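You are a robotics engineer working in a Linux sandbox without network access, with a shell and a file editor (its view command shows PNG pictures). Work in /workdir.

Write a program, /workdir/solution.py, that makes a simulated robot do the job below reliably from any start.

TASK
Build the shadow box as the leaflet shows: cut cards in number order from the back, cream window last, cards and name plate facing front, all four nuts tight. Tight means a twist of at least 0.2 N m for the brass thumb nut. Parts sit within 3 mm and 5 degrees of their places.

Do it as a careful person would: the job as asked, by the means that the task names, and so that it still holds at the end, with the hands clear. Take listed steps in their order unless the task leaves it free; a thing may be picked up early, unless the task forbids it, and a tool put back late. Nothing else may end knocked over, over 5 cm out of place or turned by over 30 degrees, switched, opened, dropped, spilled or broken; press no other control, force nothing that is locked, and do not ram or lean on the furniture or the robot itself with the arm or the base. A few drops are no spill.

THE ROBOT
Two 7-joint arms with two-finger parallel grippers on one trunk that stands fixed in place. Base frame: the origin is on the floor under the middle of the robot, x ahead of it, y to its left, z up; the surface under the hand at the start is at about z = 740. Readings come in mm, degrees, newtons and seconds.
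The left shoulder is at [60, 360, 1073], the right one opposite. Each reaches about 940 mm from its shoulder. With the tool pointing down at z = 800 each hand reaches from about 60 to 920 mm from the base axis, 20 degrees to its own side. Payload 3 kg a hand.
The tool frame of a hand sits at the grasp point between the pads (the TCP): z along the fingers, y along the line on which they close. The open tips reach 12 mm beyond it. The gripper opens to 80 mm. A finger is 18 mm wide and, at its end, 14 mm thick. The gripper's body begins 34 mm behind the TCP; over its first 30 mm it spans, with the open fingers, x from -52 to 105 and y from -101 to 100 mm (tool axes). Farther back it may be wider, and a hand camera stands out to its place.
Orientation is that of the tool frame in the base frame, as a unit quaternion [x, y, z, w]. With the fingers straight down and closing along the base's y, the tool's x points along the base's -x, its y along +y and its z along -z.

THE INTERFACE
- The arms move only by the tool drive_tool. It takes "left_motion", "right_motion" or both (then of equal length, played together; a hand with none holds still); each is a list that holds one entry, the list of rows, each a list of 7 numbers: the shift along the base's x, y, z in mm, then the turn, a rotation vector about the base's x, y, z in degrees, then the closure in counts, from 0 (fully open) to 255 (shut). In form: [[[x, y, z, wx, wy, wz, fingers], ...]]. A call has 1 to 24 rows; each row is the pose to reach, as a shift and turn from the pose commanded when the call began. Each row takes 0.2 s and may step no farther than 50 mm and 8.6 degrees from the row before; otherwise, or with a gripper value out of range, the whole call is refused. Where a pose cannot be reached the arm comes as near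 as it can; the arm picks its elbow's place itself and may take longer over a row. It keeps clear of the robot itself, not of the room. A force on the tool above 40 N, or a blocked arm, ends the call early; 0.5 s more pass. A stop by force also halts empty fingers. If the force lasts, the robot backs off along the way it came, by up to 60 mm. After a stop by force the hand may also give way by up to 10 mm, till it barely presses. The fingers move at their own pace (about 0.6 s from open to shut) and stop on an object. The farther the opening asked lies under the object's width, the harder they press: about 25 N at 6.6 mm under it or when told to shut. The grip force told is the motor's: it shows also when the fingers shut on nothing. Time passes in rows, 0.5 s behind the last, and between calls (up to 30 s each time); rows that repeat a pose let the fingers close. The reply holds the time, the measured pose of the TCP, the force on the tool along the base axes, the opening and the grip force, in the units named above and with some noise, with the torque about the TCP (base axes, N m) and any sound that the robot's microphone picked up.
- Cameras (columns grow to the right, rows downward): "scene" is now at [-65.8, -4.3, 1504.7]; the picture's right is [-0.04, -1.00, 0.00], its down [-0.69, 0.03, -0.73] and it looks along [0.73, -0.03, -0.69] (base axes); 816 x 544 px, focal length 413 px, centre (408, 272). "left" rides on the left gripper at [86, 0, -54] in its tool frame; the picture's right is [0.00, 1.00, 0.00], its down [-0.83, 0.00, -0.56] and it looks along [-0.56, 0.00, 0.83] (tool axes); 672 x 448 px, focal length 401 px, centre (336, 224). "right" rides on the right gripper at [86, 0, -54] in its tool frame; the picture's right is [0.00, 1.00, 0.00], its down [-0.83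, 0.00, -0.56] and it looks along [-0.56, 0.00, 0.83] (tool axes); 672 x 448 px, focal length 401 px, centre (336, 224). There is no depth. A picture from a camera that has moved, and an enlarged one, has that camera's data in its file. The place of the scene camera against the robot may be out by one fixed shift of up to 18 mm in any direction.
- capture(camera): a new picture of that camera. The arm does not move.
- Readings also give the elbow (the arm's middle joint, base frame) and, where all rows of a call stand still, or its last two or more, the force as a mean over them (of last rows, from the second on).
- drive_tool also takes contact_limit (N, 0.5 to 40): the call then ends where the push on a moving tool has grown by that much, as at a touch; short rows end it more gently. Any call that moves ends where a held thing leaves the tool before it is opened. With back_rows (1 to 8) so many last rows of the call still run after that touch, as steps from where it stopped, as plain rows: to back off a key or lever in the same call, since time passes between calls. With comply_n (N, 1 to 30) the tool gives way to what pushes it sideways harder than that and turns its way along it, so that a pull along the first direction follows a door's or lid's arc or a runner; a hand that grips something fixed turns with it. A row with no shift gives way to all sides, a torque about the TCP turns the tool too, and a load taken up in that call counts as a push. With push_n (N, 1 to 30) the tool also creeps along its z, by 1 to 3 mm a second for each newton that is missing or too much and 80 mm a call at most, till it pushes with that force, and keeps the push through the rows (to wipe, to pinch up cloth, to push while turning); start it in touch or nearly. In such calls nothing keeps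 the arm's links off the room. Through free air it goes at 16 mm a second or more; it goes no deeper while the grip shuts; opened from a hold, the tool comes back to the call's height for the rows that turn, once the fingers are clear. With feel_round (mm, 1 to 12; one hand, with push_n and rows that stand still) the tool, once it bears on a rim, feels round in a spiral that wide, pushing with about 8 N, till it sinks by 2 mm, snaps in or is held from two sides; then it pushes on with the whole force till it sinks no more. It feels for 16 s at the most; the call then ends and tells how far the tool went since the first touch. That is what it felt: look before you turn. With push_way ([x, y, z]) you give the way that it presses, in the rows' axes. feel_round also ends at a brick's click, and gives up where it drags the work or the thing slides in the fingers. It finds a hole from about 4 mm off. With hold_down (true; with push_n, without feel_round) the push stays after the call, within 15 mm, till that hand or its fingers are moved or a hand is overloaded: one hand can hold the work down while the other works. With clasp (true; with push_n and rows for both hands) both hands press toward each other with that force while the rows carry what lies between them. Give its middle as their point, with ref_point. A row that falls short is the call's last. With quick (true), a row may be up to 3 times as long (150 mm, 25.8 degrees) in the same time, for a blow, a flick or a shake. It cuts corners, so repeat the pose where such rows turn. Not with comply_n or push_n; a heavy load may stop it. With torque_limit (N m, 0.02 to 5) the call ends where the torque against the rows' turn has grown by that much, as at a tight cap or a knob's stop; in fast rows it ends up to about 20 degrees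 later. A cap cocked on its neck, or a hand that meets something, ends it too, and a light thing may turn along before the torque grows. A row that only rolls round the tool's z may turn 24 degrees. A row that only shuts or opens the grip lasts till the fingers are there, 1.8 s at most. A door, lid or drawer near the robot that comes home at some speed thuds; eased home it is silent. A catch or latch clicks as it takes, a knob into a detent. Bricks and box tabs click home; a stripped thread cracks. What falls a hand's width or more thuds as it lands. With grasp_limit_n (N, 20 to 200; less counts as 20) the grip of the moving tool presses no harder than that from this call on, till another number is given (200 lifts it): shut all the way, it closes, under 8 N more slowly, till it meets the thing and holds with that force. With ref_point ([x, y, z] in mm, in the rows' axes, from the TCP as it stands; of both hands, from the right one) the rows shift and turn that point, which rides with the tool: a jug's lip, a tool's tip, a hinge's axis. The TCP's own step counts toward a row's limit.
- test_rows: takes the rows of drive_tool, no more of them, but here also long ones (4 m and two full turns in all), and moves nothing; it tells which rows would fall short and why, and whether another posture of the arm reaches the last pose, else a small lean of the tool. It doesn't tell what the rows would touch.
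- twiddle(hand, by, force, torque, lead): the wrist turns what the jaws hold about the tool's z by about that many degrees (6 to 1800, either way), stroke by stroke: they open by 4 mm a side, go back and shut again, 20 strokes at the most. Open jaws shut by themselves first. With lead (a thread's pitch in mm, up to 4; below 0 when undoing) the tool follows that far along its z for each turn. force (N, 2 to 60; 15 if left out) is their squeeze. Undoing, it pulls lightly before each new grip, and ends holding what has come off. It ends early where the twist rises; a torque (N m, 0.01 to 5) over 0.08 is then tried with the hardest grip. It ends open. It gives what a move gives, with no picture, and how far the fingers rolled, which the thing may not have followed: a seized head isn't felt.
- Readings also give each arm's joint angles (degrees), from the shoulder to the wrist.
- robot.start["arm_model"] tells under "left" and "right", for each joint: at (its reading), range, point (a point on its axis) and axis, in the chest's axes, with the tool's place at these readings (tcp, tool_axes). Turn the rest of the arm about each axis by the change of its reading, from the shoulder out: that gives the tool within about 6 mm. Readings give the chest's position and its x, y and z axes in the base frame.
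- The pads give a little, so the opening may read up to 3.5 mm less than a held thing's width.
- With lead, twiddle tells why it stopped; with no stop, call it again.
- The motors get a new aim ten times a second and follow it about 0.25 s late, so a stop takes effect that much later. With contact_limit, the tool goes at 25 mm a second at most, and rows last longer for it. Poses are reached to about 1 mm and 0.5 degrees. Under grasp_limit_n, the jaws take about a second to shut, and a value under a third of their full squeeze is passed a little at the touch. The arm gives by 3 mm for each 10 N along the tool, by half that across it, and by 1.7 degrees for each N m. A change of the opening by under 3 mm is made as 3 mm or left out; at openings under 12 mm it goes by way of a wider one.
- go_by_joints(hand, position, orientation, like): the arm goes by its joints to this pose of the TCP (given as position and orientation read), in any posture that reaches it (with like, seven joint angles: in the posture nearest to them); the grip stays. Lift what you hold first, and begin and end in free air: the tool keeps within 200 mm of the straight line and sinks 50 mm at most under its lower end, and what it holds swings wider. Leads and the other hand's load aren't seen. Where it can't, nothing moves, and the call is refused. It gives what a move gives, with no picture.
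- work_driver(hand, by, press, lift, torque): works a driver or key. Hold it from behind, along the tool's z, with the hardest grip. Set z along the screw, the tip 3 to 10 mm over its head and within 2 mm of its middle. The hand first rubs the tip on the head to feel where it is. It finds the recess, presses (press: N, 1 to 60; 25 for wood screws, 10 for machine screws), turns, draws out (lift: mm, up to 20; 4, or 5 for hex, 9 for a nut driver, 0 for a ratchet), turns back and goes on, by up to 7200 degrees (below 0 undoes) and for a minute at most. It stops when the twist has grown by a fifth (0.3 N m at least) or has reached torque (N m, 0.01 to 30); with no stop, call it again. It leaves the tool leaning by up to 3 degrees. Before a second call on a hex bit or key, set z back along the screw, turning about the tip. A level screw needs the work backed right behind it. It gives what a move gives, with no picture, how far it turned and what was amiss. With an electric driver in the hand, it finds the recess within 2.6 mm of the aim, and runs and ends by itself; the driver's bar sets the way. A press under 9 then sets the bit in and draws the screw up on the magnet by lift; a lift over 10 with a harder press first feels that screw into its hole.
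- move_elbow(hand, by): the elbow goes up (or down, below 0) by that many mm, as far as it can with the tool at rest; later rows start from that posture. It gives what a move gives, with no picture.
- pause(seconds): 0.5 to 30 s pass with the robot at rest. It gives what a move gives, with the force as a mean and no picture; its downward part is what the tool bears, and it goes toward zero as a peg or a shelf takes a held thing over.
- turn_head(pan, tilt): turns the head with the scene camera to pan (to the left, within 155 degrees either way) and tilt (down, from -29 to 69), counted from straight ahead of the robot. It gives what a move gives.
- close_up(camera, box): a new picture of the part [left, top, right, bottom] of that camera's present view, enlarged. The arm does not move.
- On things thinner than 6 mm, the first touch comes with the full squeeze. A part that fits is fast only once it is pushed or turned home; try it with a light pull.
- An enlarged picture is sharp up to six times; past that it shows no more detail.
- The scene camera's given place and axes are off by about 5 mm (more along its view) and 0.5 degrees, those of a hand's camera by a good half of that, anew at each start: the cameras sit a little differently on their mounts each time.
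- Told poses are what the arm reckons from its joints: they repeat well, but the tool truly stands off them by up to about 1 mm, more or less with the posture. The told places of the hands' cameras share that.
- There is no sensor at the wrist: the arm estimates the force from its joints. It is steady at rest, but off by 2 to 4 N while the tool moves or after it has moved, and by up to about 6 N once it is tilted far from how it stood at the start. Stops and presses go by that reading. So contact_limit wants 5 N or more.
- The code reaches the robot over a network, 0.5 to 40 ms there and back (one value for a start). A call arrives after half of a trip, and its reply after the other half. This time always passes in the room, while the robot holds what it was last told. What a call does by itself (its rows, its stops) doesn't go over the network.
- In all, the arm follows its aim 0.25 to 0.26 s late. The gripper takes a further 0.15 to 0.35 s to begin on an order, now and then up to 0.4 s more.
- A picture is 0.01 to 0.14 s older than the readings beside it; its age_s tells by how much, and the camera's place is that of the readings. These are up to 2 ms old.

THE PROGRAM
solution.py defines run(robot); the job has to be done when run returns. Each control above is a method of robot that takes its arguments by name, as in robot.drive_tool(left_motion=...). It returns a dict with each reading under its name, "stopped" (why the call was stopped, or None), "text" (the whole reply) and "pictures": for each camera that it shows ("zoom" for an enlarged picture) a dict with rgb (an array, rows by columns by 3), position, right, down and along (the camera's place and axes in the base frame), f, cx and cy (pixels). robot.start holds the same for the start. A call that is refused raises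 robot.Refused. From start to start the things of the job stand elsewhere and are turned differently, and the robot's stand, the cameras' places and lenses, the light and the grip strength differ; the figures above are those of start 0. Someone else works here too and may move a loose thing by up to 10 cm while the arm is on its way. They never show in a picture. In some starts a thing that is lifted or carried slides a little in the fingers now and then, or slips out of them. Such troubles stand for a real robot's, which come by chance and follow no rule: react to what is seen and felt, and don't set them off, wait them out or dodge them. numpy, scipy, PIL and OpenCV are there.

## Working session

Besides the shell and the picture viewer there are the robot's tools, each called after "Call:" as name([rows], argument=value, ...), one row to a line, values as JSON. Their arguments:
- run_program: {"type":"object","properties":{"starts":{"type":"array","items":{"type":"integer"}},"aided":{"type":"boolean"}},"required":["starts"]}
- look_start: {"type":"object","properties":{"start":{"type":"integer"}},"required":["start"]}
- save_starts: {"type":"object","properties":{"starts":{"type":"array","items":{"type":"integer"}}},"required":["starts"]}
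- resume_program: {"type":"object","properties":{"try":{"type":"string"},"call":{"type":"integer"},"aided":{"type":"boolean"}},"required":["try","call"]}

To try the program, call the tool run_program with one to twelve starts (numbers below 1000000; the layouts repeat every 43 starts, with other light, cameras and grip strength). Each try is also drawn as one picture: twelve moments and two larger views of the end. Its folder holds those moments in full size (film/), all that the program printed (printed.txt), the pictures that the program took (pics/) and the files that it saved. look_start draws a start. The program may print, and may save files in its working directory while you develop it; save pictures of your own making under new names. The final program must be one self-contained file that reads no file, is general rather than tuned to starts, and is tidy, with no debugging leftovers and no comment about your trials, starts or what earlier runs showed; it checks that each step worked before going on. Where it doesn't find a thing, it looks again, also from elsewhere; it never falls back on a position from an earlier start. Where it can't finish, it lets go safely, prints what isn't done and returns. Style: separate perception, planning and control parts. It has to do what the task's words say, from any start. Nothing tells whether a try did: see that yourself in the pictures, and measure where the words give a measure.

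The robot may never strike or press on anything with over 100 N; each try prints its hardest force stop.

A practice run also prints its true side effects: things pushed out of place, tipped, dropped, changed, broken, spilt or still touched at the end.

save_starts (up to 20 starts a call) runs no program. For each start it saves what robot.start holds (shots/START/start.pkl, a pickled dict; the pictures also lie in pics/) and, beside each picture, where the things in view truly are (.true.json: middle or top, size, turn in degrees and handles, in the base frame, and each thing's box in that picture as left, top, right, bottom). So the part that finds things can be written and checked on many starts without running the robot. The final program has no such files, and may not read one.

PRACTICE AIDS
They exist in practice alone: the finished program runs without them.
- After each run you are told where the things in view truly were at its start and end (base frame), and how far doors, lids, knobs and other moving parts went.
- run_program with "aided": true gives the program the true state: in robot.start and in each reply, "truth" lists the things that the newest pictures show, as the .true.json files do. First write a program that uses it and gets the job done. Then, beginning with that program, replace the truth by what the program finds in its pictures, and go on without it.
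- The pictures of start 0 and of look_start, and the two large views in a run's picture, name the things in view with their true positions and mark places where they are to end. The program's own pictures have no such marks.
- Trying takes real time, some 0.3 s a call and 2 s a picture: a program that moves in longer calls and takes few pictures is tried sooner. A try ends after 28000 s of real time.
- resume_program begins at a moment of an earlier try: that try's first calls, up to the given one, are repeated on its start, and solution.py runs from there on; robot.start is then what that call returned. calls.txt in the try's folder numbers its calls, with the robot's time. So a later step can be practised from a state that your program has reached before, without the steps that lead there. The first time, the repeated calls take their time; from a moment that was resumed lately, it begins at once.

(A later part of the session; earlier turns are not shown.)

```bash
cd /workdir && ls && wc -l src/*.py && cat build.py && cat src/00_head.py src/10_geometry.py src/20_parts.py
```

```text
__pycache__
build.py
d1.py
d2.py
d3.py
d4.py
d5.py
d6.py
d7.py
dev.py
dims.py
dims2.py
dims3.py
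e1.py
e2.py
ed.py
full.py
geo.py
harness.py
kin.py
knurl.py
lib0.py
lib1.py
mont.py
off.py
pics
runs
shots
solution.py
src
src_old1
start0
t_a.py
t_b.py
t_bot.py
t_c.py
t_cal.py
t_cal2.py
t_col.py
t_disc.py
t_find.py
t_fing.py
t_m.py
t_tr.py
t_tray.py
tab.py
   15 src/00_head.py
  151 src/10_geometry.py
  157 src/20_parts.py
  226 src/30_fitting.py
   86 src/40_finding.py
  263 src/50_bench.py
  285 src/60_planning.py
  158 src/70_control.py
  377 src/80_job.py
 1718 total
"""python3 build.py [script]: writes solution.py; with a script, a development build."""
import sys
from dev import source
text=source()
if len(sys.argv)>1:
    text+='\n'+open('/workdir/harness.py').read()+'\n'+open(sys.argv[1]).read()
open('/workdir/solution.py','w').write(text)
compile(text,'solution.py','exec')
"""Builds the paper-cut shadow box with two arms."""

import copy
import functools
import itertools
import math
from dataclasses import dataclass

import cv2
import numpy as np
from numpy.linalg import inv, norm
from scipy.ndimage import gaussian_filter1d
from scipy.optimize import linear_sum_assignment
from scipy.spatial.transform import Rotation

# ======================================================================================
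# Geometry: poses are 4 x 4 matrices, lengths are mm and angles are degrees
# ======================================================================================


def twist(x=0.0, y=0.0, z=0.0, roll=0.0, pitch=0.0, yaw=0.0):
    """The pose made of a shift and a rotation vector."""
    pose = np.eye(4)
    pose[:3, :3] = Rotation.from_rotvec([roll, pitch, yaw], degrees=True).as_matrix()
    pose[:3, 3] = x, y, z
    return pose


def untwist(pose):
    """The shift and the rotation vector of a pose."""
    return np.r_[pose[:3, 3], Rotation.from_matrix(pose[:3, :3]).as_rotvec(degrees=True)]


def apply(pose, points):
    return np.asarray(points, float) @ pose[:3, :3].T + pose[:3, 3]


def shifted(pose, x=0.0, y=0.0, z=0.0):
    """The pose moved along the robot's axes."""
    return twist(x, y, z) @ pose


def raised(pose, height):
    """The pose lifted to at least that height."""
    return shifted(pose, z=max(0.0, height - pose[2, 3]))


def heading(pose):
    return math.degrees(math.atan2(pose[1, 0], pose[0, 0]))


def upright(pose):
    """The pose with its place and heading, but without its tilt."""
    return twist(*pose[:3, 3], yaw=heading(pose))


def wrap(angle):
    return (angle + 180.0) % 360.0 - 180.0


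def gap(a, b):
    """Distance and angle between two poses."""
    step = untwist(inv(a) @ b)
    return norm(step[:3]), norm(step[3:])


def between(a, b, step=None, count=None):
    """Poses on the straight way from `a` to `b`, at most `step` mm and 7 degrees apart."""
    distance, angle = gap(a, b)
    count = count or max(1, math.ceil(distance / step), math.ceil(angle / 7))
    whole = untwist(inv(a) @ b)
    return [a @ twist(*whole * (i + 1) / count) for i in range(count)]


def unit(vectors):
    return vectors / np.maximum(norm(vectors, axis=-1, keepdims=True), 1e-9)


class Shape:
    """Sample points on the edges of a thing, and the solid blocks that hide what is behind."""

    def __init__(self, spacing=3.0):
        self.spacing = spacing
        self.points = np.zeros((0, 3))
        self.tangents = np.zeros((0, 3))
        self.bulges = np.zeros(0)
        self.faces = np.zeros((0, 2, 3))
        self.blocks = []

    def _add(self, points, tangents, bulge=0.0, faces=0.0):
        self.points = np.vstack([self.points, points])
        self.tangents = np.vstack([self.tangents, np.broadcast_to(tangents, points.shape)])
        self.bulges = np.r_[self.bulges, np.broadcast_to(bulge, len(points))]
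        self.faces = np.vstack([self.faces, np.broadcast_to(faces, (len(points), 2, 3))])
        return self

    def line(self, a, b, bulge=0.0, faces=0.0):
        a, b = np.array(a, float), np.array(b, float)
        count = max(1, round(norm(b - a) / self.spacing))
        along = (np.arange(count) + 0.5) / count
        return self._add(a + along[:, None] * (b - a), unit(b - a), bulge, faces)

    def rim(self, a, b, outward, thickness):
        """A stretch of a thin sheet's rim in the y-z plane; it shows only as an outline."""
        for side in (-1, 1):
            x = side * thickness / 2
            self.line((x, *a), (x, *b), faces=[(side, 0, 0), (0, *outward)])
        return self

    def path(self, *corners):
        for a, b in zip(corners, corners[1:]):
            self.line(a, b)
        return self

    def rectangle(self, xs, ys, z):
        (x0, x1), (y0, y1) = xs, ys
        return self.path((x0, y0, z), (x1, y0, z), (x1, y1, z), (x0, y1, z), (x0, y0, z))

    def ring(self, x, y, z, radius, count=16, underside=False):
        """A level circle; the rim of an underside shows only as an outline."""
        angle = np.arange(count) * 2 * np.pi / count
        cos, sin, zero = np.cos(angle), np.sin(angle), np.zeros(count)
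        outward, down = np.c_[cos, sin, zero], np.c_[zero, zero, zero - 1]
        return self._add(outward * radius + (x, y, z), np.c_[-sin, cos, zero],
                         faces=np.stack([outward, down], axis=1) * underside)

    def post(self, x, y, zs, radius):
        """The two outlines of an upright cylinder, which depend on the point of view."""
        for bulge in (radius, -radius):
            self.line((x, y, zs[0]), (x, y, zs[1]), bulge)
        return self

    def solid(self, xs, ys, zs):
        self.blocks.append((np.eye(4), np.array([xs, ys, zs], float).T))
        return self

    def slab(self, xs, ys, zs):
        """A solid block with its top and upright edges."""
        for x, y in itertools.product(xs, ys):
            self.line((x, y, zs[0]), (x, y, zs[1]))
        return self.rectangle(xs, ys, zs[1]).solid(xs, ys, zs)

    def include(self, other, pose):
        self.blocks += [(pose @ frame, bounds) for frame, bounds in other.blocks]
        turn = pose[:3, :3].T
        return self._add(apply(pose, other.points), other.tangents @ turn, other.bulges,
                         other.faces @ turn)


class Body:
    """A pose being estimated: `expected` is the guess and `slack` its spread in six axes."""

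    def __init__(self, shape, pose, slack=None):
        self.shape = shape
        self.pose = self.expected = pose
        self.slack = None if slack is None else np.array(slack, float)

    def expect(self, pose, slack):
        self.pose = self.expected = pose
        self.slack = np.array(slack, float)
        return self

    def blocks(self):
        return [(self.pose @ frame, bounds) for frame, bounds in self.shape.blocks]


# ======================================================================================
# The kit: each shape has x to the back, y to the left and its origin at the bottom
# ======================================================================================

TABLE_Z = 740.0
TABLE = Body(Shape(), twist(z=TABLE_Z))
MAT_TOP = 2.1

RODS = [(62.0, 87.0), (62.0, -87.0), (-62.0, 87.0), (-62.0, -87.0)]
BASE_TOP = 22.0
ROD_TOP = 149.0
SIDE_HEIGHT = 112.0
SIDE_MIDDLE = -3.0
GROOVES = [55.0 - 11.0 * k for k in range(11)]
CARD_THICKNESS = 1.5
CARD_FACES = (-CARD_THICKNESS / 2, CARD_THICKNESS / 2)
CARD_EDGE = 77.0
CARD_SHOULDER = 98.5
CARD_HEIGHT = 110.6
NAME_HEIGHT = 22.0
PLATE_THICKNESS = 5.0
KNOB_TOP = 28.3
NUT_HEIGHT = 12.0
NUT_RADIUS = 12.9
RACK_TOP = 26.0
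POCKET = twist(-1.5, -115.0, 12.0)

# The cards from the back: name, place of the numbered tab, and colour.
CARDS = [("blue card 1", 52, (70, 115, 165)), ("yellow card 2", 0, (170, 140, 35)),
         ("purple card 3", -52, (100, 70, 145)), ("teal card 4", 26, (25, 100, 105)),
         ("beige card 5", -26, (165, 150, 120)), ("brown card 6", 52, (70, 42, 28)),
         ("red card 7", 0, (150, 40, 35)), ("white card 8", -52, (175, 170, 165)),
         ("pink card 9", 26, (165, 85, 120)), ("green card 10", -26, (50, 115, 45)),
         ("cream window", None, (170, 160, 140))]
CARD_NAMES = [name for name, _, _ in CARDS]

# Where the parts are kept in the rack and in the tray.
RACK_SLOTS = [twist(-119.9 + 23.63 * i, 0.0, 12.0, pitch=1.8) for i in range(len(CARDS))]
RACK_SIDE = POCKET @ twist(y=-SIDE_MIDDLE)
TRAY_SIDE = twist(-48.0, -134.0, 18.0, yaw=180)
TRAY_PLATE = twist(z=30.0)
TRAY_NAME = twist(-153.5, 0.0, 18.3)
TRAY_NUTS = [twist(-103.8, y, 18.3) for y in (66.0, 20.0, -26.0, -72.0)]

# Where they go on the base.
BOX_SIDES = [twist(0.0, 87.0, BASE_TOP), twist(0.0, -87.0, BASE_TOP, yaw=180)]
BOX_CARDS = [twist(x, 0.0, BASE_TOP) for x in GROOVES]
BOX_NAME = twist(-84.0, 0.0, 14.7)
BOX_PLATE = twist(z=BASE_TOP + SIDE_HEIGHT)
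BOX_NUTS = [twist(x, y, BASE_TOP + SIDE_HEIGHT + PLATE_THICKNESS) for x, y in RODS]


def pads_shape():
    """The black pads of the fully open fingers, in the tool frame."""
    shape = Shape(0.8)
    for side in (1, -1):
        shape.path((9, side * 40.3, 9.3), (9, side * 49.3, 9.3), (9, side * 49.5, -4.9),
                   (-4, side * 49, -5))
    return shape


def gripper_shape(opening):
    """Boxes round the fingers, palm, wrist and camera, in the tool frame."""
    shape = Shape().solid((-28, 28), (-104, 104), (-105, -34))
    shape.solid((-50, 50), (-50, 50), (-280, -100)).solid((25, 110), (-20, 20), (-100, -30))
    for ys in ((opening / 2, opening / 2 + 18), (-opening / 2 - 18, -opening / 2)):
        shape.solid((-10, 10), ys, (-40, 12))
    return shape


def board_shape(xs, ys, top):
    return Shape(5).slab(xs, ys, (MAT_TOP, top)).rectangle(xs, ys, MAT_TOP)


def base_shape():
    shape = board_shape((-96, 80), (-103, 103), BASE_TOP)
    for x, y in RODS:
        shape.post(x, y, (BASE_TOP + 2, ROD_TOP - 1), 3).ring(x, y, ROD_TOP, 2, 8)
    return shape.include(Shape(3).rectangle((-87, -81), (-37, 37), BASE_TOP), np.eye(4))


def side_shape():
    top = SIDE_HEIGHT
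    shape = Shape(3).solid((-75, 75), (-9, 9), (0, top)).solid((-75, 75), (-15, 0), (0, top - 8))
    shape.path((-59, -15, top), (-75, -15, top), (-75, 9, top), (75, 9, top), (75, -15, top),
               (59, -15, top))
    shape.path((-75, -15, 0), (-75, 9, 0), (75, 9, 0), (75, -15, 0))
    for x, y in itertools.product((-75, 75), (-15, 9)):
        shape.line((x, y, 0), (x, y, top))
    for x in (-62, 62):
        shape.ring(x, 0, top, 3.5)
    for x in GROOVES:
        shape.path((x - 4, -15, top), (x - 4, -9, top), (x + 4, -9, top), (x + 4, -15, top))
    return shape


def crest_shape(tab):
    """The top edge of a card, with its tab."""
    shape, low, high = Shape(2), CARD_SHOULDER, CARD_HEIGHT
    if tab is None:
        return shape.rim((-CARD_EDGE, high), (CARD_EDGE, high), (0, 1), CARD_THICKNESS)
    shape.rim((tab - 8, high), (tab + 8, high), (0, 1), CARD_THICKNESS)
    for side in (-1, 1):
        y = tab + 11 * side
        shape.rim((y, low), (side * CARD_EDGE, low), (0, 1), CARD_THICKNESS)
        shape.rim((y, low + 1), (y, high - 2), (side, 0), CARD_THICKNESS)
    return shape.solid(CARD_FACES, (tab - 11, tab + 11), (low - 1, high))


def card_shape(tab):
    shape = crest_shape(tab)
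    height = CARD_HEIGHT if tab is None else CARD_SHOULDER
    for side in (-1, 1):
        shape.rim((side * CARD_EDGE, 0), (side * CARD_EDGE, height), (side, 0), CARD_THICKNESS)
    shape.rim((-CARD_EDGE, 0), (CARD_EDGE, 0), (0, -1), CARD_THICKNESS)
    return shape.solid(CARD_FACES, (-CARD_EDGE, CARD_EDGE), (0, height))


def name_shape():
    xs, ys = (-1.6, 1.6), (-35, 35)
    return Shape(2).slab(xs, ys, (0, NAME_HEIGHT)).rectangle(xs, ys, 0)


def plate_shape():
    shape = Shape(6)
    for z in (0, PLATE_THICKNESS):
        shape.rectangle((-75, 75), (-96, 96), z)
    for x, y in RODS:
        shape.ring(x, y, PLATE_THICKNESS, 3.5, 12)
    shape.ring(0, 0, KNOB_TOP, 9, 32).ring(0, 0, KNOB_TOP - 2, 11, 32).post(0, 0, (16, 26), 11)
    return shape.solid((-7.5, 7.5), (-7.5, 7.5), (PLATE_THICKNESS, KNOB_TOP))


def nut_shape():
    shape = Shape(1.5).ring(0, 0, NUT_HEIGHT, 12.2, 32).ring(0, 0, NUT_HEIGHT, 3.3, 12)
    shape.ring(0, 0, 3.7, NUT_RADIUS, 32, underside=True).post(0, 0, (4, 11), NUT_RADIUS)
    return shape.solid((-8, 8), (-8, 8), (3, NUT_HEIGHT))


def rack_shape():
    shape = board_shape((-133, 130), (-137, 93.5), RACK_TOP)
    slots = Shape(12)
    for slot, wall in itertools.product(RACK_SLOTS, (-1.2, 1.2)):
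        slots.line((slot[0, 3] + wall, -75, RACK_TOP), (slot[0, 3] + wall, 75, RACK_TOP))
    return shape.include(slots, np.eye(4)).rectangle((-77.4, 74.5), (-127.5, -102), RACK_TOP)


def tray_shape():
    shape = board_shape((-180, 84), (-153, 109), 18)
    for y in (-50, 50):
        shape.rectangle((-70, 70), (y - 4.8, y + 4.8), 30)
    for x, y in [seat[:2, 3] for seat in TRAY_NUTS] + [(-62, 87)]:
        shape.post(x, y, (19, 27), 2)
    shape.slab((-160, -146), (-41, 41), (18, 26))
    return shape.solid((-129, 33), (-149, -113), (18, 30))
```

```bash
cd /workdir && cat src/30_fitting.py src/40_finding.py
```

```text
# ======================================================================================
# Perception, part 1: fitting the edges of known shapes to pictures
# ======================================================================================

ORIENTATIONS = 12
EDGE_THRESHOLD = 2.5


class View:
    """A picture, the told pose of its camera and the corrections to that pose."""

    def __init__(self, picture, mount, sway, blocks):
        self.image = picture["rgb"].astype(np.float32)
        self.focal = float(picture["f"])
        self.centre = np.array([picture["cx"], picture["cy"]], float) - 0.5
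        axes = np.column_stack([picture["right"], picture["down"], picture["along"]])
        self.told = np.eye(4)
        self.told[:3, :3] = Rotation.from_matrix(axes).as_matrix()
        self.told[:3, 3] = picture["position"]
        self.mount = mount
        self.sway = Body(None, np.eye(4), sway)
        self.blocks = blocks

    @property
    def pose(self):
        return self.told @ self.sway.pose @ self.mount.pose

    def pixels(self, local):
        return self.focal * local[..., :2] / np.maximum(local[..., 2:], 1.0) + self.centre

    def project(self, points):
        return self.pixels(apply(inv(self.pose), points))

    def contains(self, pixels, margin=0.0):
        size = np.array(self.image.shape[1::-1]) - 1.0
        return np.all((pixels >= margin) & (pixels <= size - margin), axis=-1)

    def sample(self, pixels):
        """Colours at a 2-d array of pixel positions."""
        pixels = np.ascontiguousarray(pixels, np.float32)
        return cv2.remap(self.image, pixels, None, cv2.INTER_LINEAR,
                         borderMode=cv2.BORDER_REPLICATE)

    def unhidden(self, points, bodies):
        """Which points no block of the robot or of the bodies hides."""
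        eye = self.pose[:3, 3]
        clear = np.ones(len(points), bool)
        for frame, bounds in self.blocks + [b for body in bodies for b in body.blocks()]:
            back = inv(frame)
            start = apply(back, eye)
            way = apply(back, points) - start
            way[np.abs(way) < 1e-9] = 1e-9
            low, high = (bounds[0] + 0.2 - start) / way, (bounds[1] - 0.2 - start) / way
            enter = np.minimum(low, high).max(axis=1)
            leave = np.maximum(low, high).min(axis=1)
            clear &= ~((enter < leave) & (enter < 1.0) & (enter > 0.0))
        return clear

    def edge_maps(self):
        """For each orientation, how much every pixel looks like an edge (0 to 1)."""
        smooth = cv2.GaussianBlur(self.image, (0, 0), 0.7)
        dx = cv2.Sobel(smooth, cv2.CV_32F, 1, 0) / 8
        dy = cv2.Sobel(smooth, cv2.CV_32F, 0, 1) / 8
        xx, xy, yy = (dx * dx).sum(2), (dx * dy).sum(2), (dy * dy).sum(2)
        maps = []
        for angle in np.arange(ORIENTATIONS) * math.pi / ORIENTATIONS:
            cos, sin = math.cos(angle), math.sin(angle)
            across = np.maximum(cos * cos * xx + 2 * cos * sin * xy + sin * sin * yy, 0)
            along = np.maximum(xx + yy - across, 0)
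            strength = np.maximum(np.sqrt(across) - 2 * np.sqrt(along) - 1, 0)
            maps.append(strength / (strength + 5))
        return maps


class Outline:
    """The visible edge samples of one body in one view, and the picture's edges near them."""

    def __init__(self, view, body, scene):
        self.view, self.body = view, body
        shape, relative = body.shape, inv(view.pose) @ body.pose
        rays = shape.points - inv(relative)[:3, 3]
        sideways = unit(np.cross(shape.tangents, rays))
        points = shape.points + shape.bulges[:, None] * sideways
        local = apply(relative, points)
        keep = (local[:, 2] > 20) & view.contains(view.pixels(local), 4)
        keep &= np.einsum("ijk,ik->ij", shape.faces, rays).prod(axis=1) <= 0
        others = [body] + [other for other in scene if other is not body]
        keep[keep] = view.unhidden(apply(body.pose, points[keep]), others)
        self.points = points[keep]
        self.normals = unit((sideways[keep] @ relative[:3, :3].T)[:, :2])
        self.pixels = view.pixels(local[keep])
        self.scale = view.focal / np.median(local[keep, 2]) if keep.any() else 1.0
        self.targets = self.pixels
        self.found = np.zeros(len(self.points), bool)

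    def search(self, reach):
        """Looks across each sample for the nearest clear edge within `reach` mm."""
        if not len(self.points):
            return self
        self.reach = float(np.clip(reach * self.scale, 2.0, 40.0))
        half = math.ceil(self.reach) + 2
        offsets = np.arange(-half, half + 0.01, 0.5)
        tangents = self.normals[:, ::-1] * (1, -1)
        line = self.pixels[:, None] + offsets[None, :, None] * self.normals[:, None]
        profile = np.mean([self.view.sample(line + step * tangents[:, None])
                           for step in (-2, -1, 0, 1, 2)], axis=0)
        slope = norm(gaussian_filter1d(profile, 1.4, axis=1, order=1), axis=2) * 2
        left, mid, right = slope[:, :-2], slope[:, 1:-1], slope[:, 2:]
        peak = (mid > left) & (mid >= right) & (mid > EDGE_THRESHOLD)
        peak &= np.abs(offsets[1:-1]) <= self.reach
        nearness = np.exp(-0.5 * (offsets[1:-1] / (0.6 * self.reach)) ** 2)
        best = np.argmax(peak * np.sqrt(np.minimum(mid, 20)) * nearness, axis=1)
        pick = np.arange(len(best)), best
        bend = np.minimum(left[pick] - 2 * mid[pick] + right[pick], -1e-6)
        place = offsets[1:-1][best] + np.clip(0.25 * (left[pick] - right[pick]) / bend, -0.5, 0.5)
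        self.targets = self.pixels + place[:, None] * self.normals
        self.found = peak[pick]
        return self

    def linearise(self):
        """Pixel misfits, and their change with twists of the body and of the camera."""
        relative = inv(self.view.pose) @ self.body.pose
        local = apply(relative, self.points)
        misfit = ((self.view.pixels(local) - self.targets) * self.normals).sum(1)
        depth = local[:, 2:]
        lean = (self.normals * local[:, :2]).sum(1, keepdims=True) / depth
        slope = np.c_[self.normals, -lean] * self.view.focal / depth
        own = slope @ relative[:3, :3]
        by_body = np.c_[own, np.radians(np.cross(self.points, own))]
        by_camera = -np.c_[slope, np.radians(np.cross(local, slope))]
        return misfit, by_body, by_camera

    def matched(self, tolerance=0.5):
        """Which samples have an edge of the picture within `tolerance` mm."""
        if not len(self.points):
            return self.found
        return self.found & (np.abs(self.linearise()[0]) < max(0.9, tolerance * self.scale))


def solve_step(outlines, unknowns):
    """One robust Gauss-Newton step on the poses of the unknowns."""
    slot = {id(unknown): 6 * i for i, unknown in enumerate(unknowns)}
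    stiffness = np.concatenate([1 / np.maximum(u.slack, 1e-3) ** 2 for u in unknowns])
    strain = np.concatenate([untwist(inv(u.expected) @ u.pose) for u in unknowns])
    normal, pull = np.diag(stiffness), -stiffness * strain
    for outline in outlines:
        if not outline.found.any():
            continue
        misfit, by_body, by_camera = outline.linearise()
        cutoff = max(1.2, 0.8 * outline.reach)
        weight = outline.found * np.maximum(1 - (misfit / cutoff) ** 2, 0) ** 2
        weight /= (0.3 + 0.25 * cutoff) ** 2
        rows = np.zeros((len(misfit), len(pull)))
        for unknown, part in ((outline.body, by_body), (outline.view.mount, by_camera),
                              (outline.view.sway, by_camera)):
            if id(unknown) in slot:
                rows[:, slot[id(unknown)]:slot[id(unknown)] + 6] = part
        normal += rows.T @ (rows * weight[:, None])
        pull -= rows.T @ (weight * misfit)
    for unknown, step in zip(unknowns, np.linalg.solve(normal, pull).reshape(-1, 6)):
        unknown.pose = unknown.pose @ twist(*step)


def fit(views, bodies, scene=(), also=(), reaches=(2.5, 1.5, 0.9, 0.6, 0.5), known=()):
    """Refines the bodies' poses (and the unknowns in `also`) until their edges fit the views.

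    `known` holds further pairs of a view and a body whose pose is certain. Gives for each body
    the share of its visible samples that lie on edges of the pictures.
    """
    scene = list(bodies) + [body for body in scene if body not in bodies]
    unknowns = list(bodies) + list(also)
    for reach in reaches:
        outlines = [Outline(view, body, scene).search(reach) for view in views for body in bodies]
        outlines += [Outline(view, body, ()).search(reach) for view, body in known]
        for _ in range(3):
            solve_step(outlines, unknowns)
    return [matched_share([o for o in outlines if o.body is body]) for body in bodies]


def matched_share(outlines, tolerance=0.5):
    matched = np.concatenate([outline.matched(tolerance) for outline in outlines])
    return matched.sum() / max(len(matched), 20)


def support(views, body, scene=(), tolerance=0.5):
    """The share of a body's visible samples on edges of the pictures, as it stands."""
    outlines = [Outline(view, body, scene).search(2 * tolerance) for view in views]
    return matched_share(outlines, tolerance)


def snap(views, body, spans, step, scene=(), taken=()):
    """Moves a body to the best pose on a grid of twists, `step` mm apart at its rim.

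    Places near the points in `taken` are ruled out.
    """
    radius = norm(body.shape.points, axis=1).max()
    steps = [step] * 3 + [math.degrees(step / radius)] * 3
    ranges = [np.arange(-math.ceil(span / size), math.ceil(span / size) + 1) * size
              for span, size in zip(spans, steps)]
    grid = np.array(list(itertools.product(*ranges)))
    turns = Rotation.from_rotvec(grid[:, 3:], degrees=True).as_matrix()
    score = -0.02 * norm(grid / np.maximum(spans, 1e-6), axis=1) ** 2
    for point in taken:
        score -= 10 * (norm(apply(body.pose, grid[:, :3]) - point, axis=1) < radius)
    for view in views:
        outline = Outline(view, body, scene)
        if len(outline.points) < 10:
            continue
        chosen = np.linspace(0, len(outline.points) - 1, min(250, len(outline.points))).astype(int)
        angles = np.arctan2(outline.normals[chosen, 1], outline.normals[chosen, 0])
        bins = np.round(angles / np.pi * ORIENTATIONS).astype(int) % ORIENTATIONS
        width = 2 * int(0.4 * step * outline.scale) + 1
        maps = np.array([cv2.blur(cv2.dilate(m, np.ones((width, width))), (width, width))
                         for m in view.edge_maps])
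        relative = inv(view.pose) @ body.pose
        for first in range(0, len(grid), 4000):
            part = slice(first, first + 4000)
            moved = outline.points[chosen] @ turns[part].transpose(0, 2, 1) + grid[part, None, :3]
            pixels = np.round(view.pixels(apply(relative, moved))).astype(int)
            columns = np.clip(pixels[..., 0], 0, maps.shape[2] - 1)
            rows = np.clip(pixels[..., 1], 0, maps.shape[1] - 1)
            score[part] += maps[bins, rows, columns].sum(1) / 250
    body.pose = body.pose @ twist(*grid[np.argmax(score)])


# ======================================================================================
# Perception, part 2: finding the kit on the cutting mat
# ======================================================================================

MAT, DARK_WOOD, LIGHT_WOOD = (70, 102, 88), (102, 71, 52), (160, 117, 73)
MAP_CELL = 4.0
MAP_XS, MAP_YS = np.arange(200, 1150, MAP_CELL), np.arange(-900, 700, MAP_CELL)

# How a fixture looks from above: colour, weight, and the patch's extent in x and y.
FOOTPRINTS = {
    "tray": [(LIGHT_WOOD, 2.0, (-192, -80), (-110, 105)), (MAT, 1.0, (-222, -202), (-150, 105)),
             (LIGHT_WOOD, 0.5, (-80, 80), (-105, 105)), (LIGHT_WOOD, -0.5, (-180, 0), (115, 130)),
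             (MAT, 0.5, (-190, -140), (-175, -155))],
    "base": [(DARK_WOOD, 2.0, (-96, 80), (-103, 103)), (DARK_WOOD, -2.4, (-116, 100), (-123, 123)),
             (DARK_WOOD, 1.8, (-100, 84), (-107, 107))],
    "rack": [(LIGHT_WOOD, 1.0, (-150, -118), (-135, 92)), (MAT, 1.0, (-178, -158), (-135, 92)),
             (MAT, -1.5, (-118, 130), (-135, 92)), (MAT, 0.5, (-150, -70), (100, 125)),
             (MAT, 0.3, (-150, -110), (-160, -142)), (LIGHT_WOOD, 0.3, (-118, -70), (-135, -85))],
}


def likeness(colours, reference):
    """How alike colours are (0 to 1); brightness counts less than hue."""
    ratio = np.log((np.asarray(colours, float) + 8) / (np.asarray(reference, float) + 8))
    brightness = ratio.mean(axis=-1)
    hue = norm(ratio - brightness[..., None], axis=-1)
    return np.exp(-0.5 * ((brightness / 0.3) ** 2 + (hue / 0.16) ** 2))


class TableMap:
    """The table as seen from above, with colours balanced on the green mat."""

    def __init__(self, view):
        xs, ys = np.meshgrid(MAP_XS, MAP_YS, indexing="ij")
        pixels = view.project(np.dstack([xs, ys, np.full(xs.shape, TABLE_Z + 20)]))
        colours = view.sample(pixels)
        self.free = view.contains(pixels)
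        green = self.free & (colours[..., 1] > 1.15 * colours[..., 0])
        self.balance = MAT / np.median(colours[green], axis=0) if green.any() else np.ones(3)
        self.colours = colours * self.balance

    @staticmethod
    def cells(pose, xs, ys, origin):
        corners = apply(pose, [(x, y, 0) for x, y in zip(np.repeat(xs, 2), ys + ys[::-1])])
        return np.round((corners[:, 1::-1] - origin) / MAP_CELL).astype(np.int32)

    def find(self, name, yaws):
        """The pose at which a fixture's footprint fits best; its area is then struck out."""
        patches, half = FOOTPRINTS[name], 70
        layers = {colour: (likeness(self.colours, colour) * self.free).astype(np.float32)
                  for colour, *_ in patches}
        best, pose = -np.inf, None
        for yaw in yaws:
            score = 0.0
            for colour, weight, xs, ys in patches:
                kernel = np.zeros((2 * half + 1,) * 2, np.float32)
                cv2.fillConvexPoly(kernel, self.cells(twist(yaw=yaw), xs, ys, -half * MAP_CELL), 1)
                score += weight * cv2.filter2D(layers[colour], -1, kernel / kernel.sum(),
                                               borderType=cv2.BORDER_CONSTANT)
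            row, column = np.unravel_index(np.argmax(score), score.shape)
            if score[row, column] > best:
                best, pose = score[row, column], twist(MAP_XS[row], MAP_YS[column], TABLE_Z, yaw=yaw)
        taken = np.zeros(self.free.shape, np.uint8)
        cv2.fillConvexPoly(taken, self.cells(pose, *patches[0][2:], (MAP_YS[0], MAP_XS[0])), 1)
        self.free &= taken == 0
        return pose


def identify_cards(views, rack, balance):
    """For each card, the number of the rack's slot that holds it, told by tab and colour."""
    view = views[0]
    tabs = {tab for _, tab, _ in CARDS}
    evidence = np.zeros((len(CARDS), len(RACK_SLOTS)))
    for slot, seat in enumerate(RACK_SLOTS):
        crests = {tab: Body(crest_shape(tab), rack.pose @ seat,
                            (0.3, 0.5, 0.2, 0.1, 1.5, 0.2)) for tab in tabs}
        shares = {tab: fit(views, [crest], reaches=(2.5, 1.2, 0.6))[0]
                  for tab, crest in crests.items()}
        bar = np.array([[(-0.75, y, CARD_SHOULDER - 3) for y in range(-70, 71, 4)]])
        pixels = view.project(apply(crests[max(shares, key=shares.get)].pose, bar))
        colour = np.median(view.sample(pixels)[0], axis=0) * balance
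        for card, (_, tab, paint) in enumerate(CARDS):
            evidence[card, slot] = 3 * shares[tab] + likeness(colour, paint) ** 0.25
    return linear_sum_assignment(evidence, maximize=True)[1]
```

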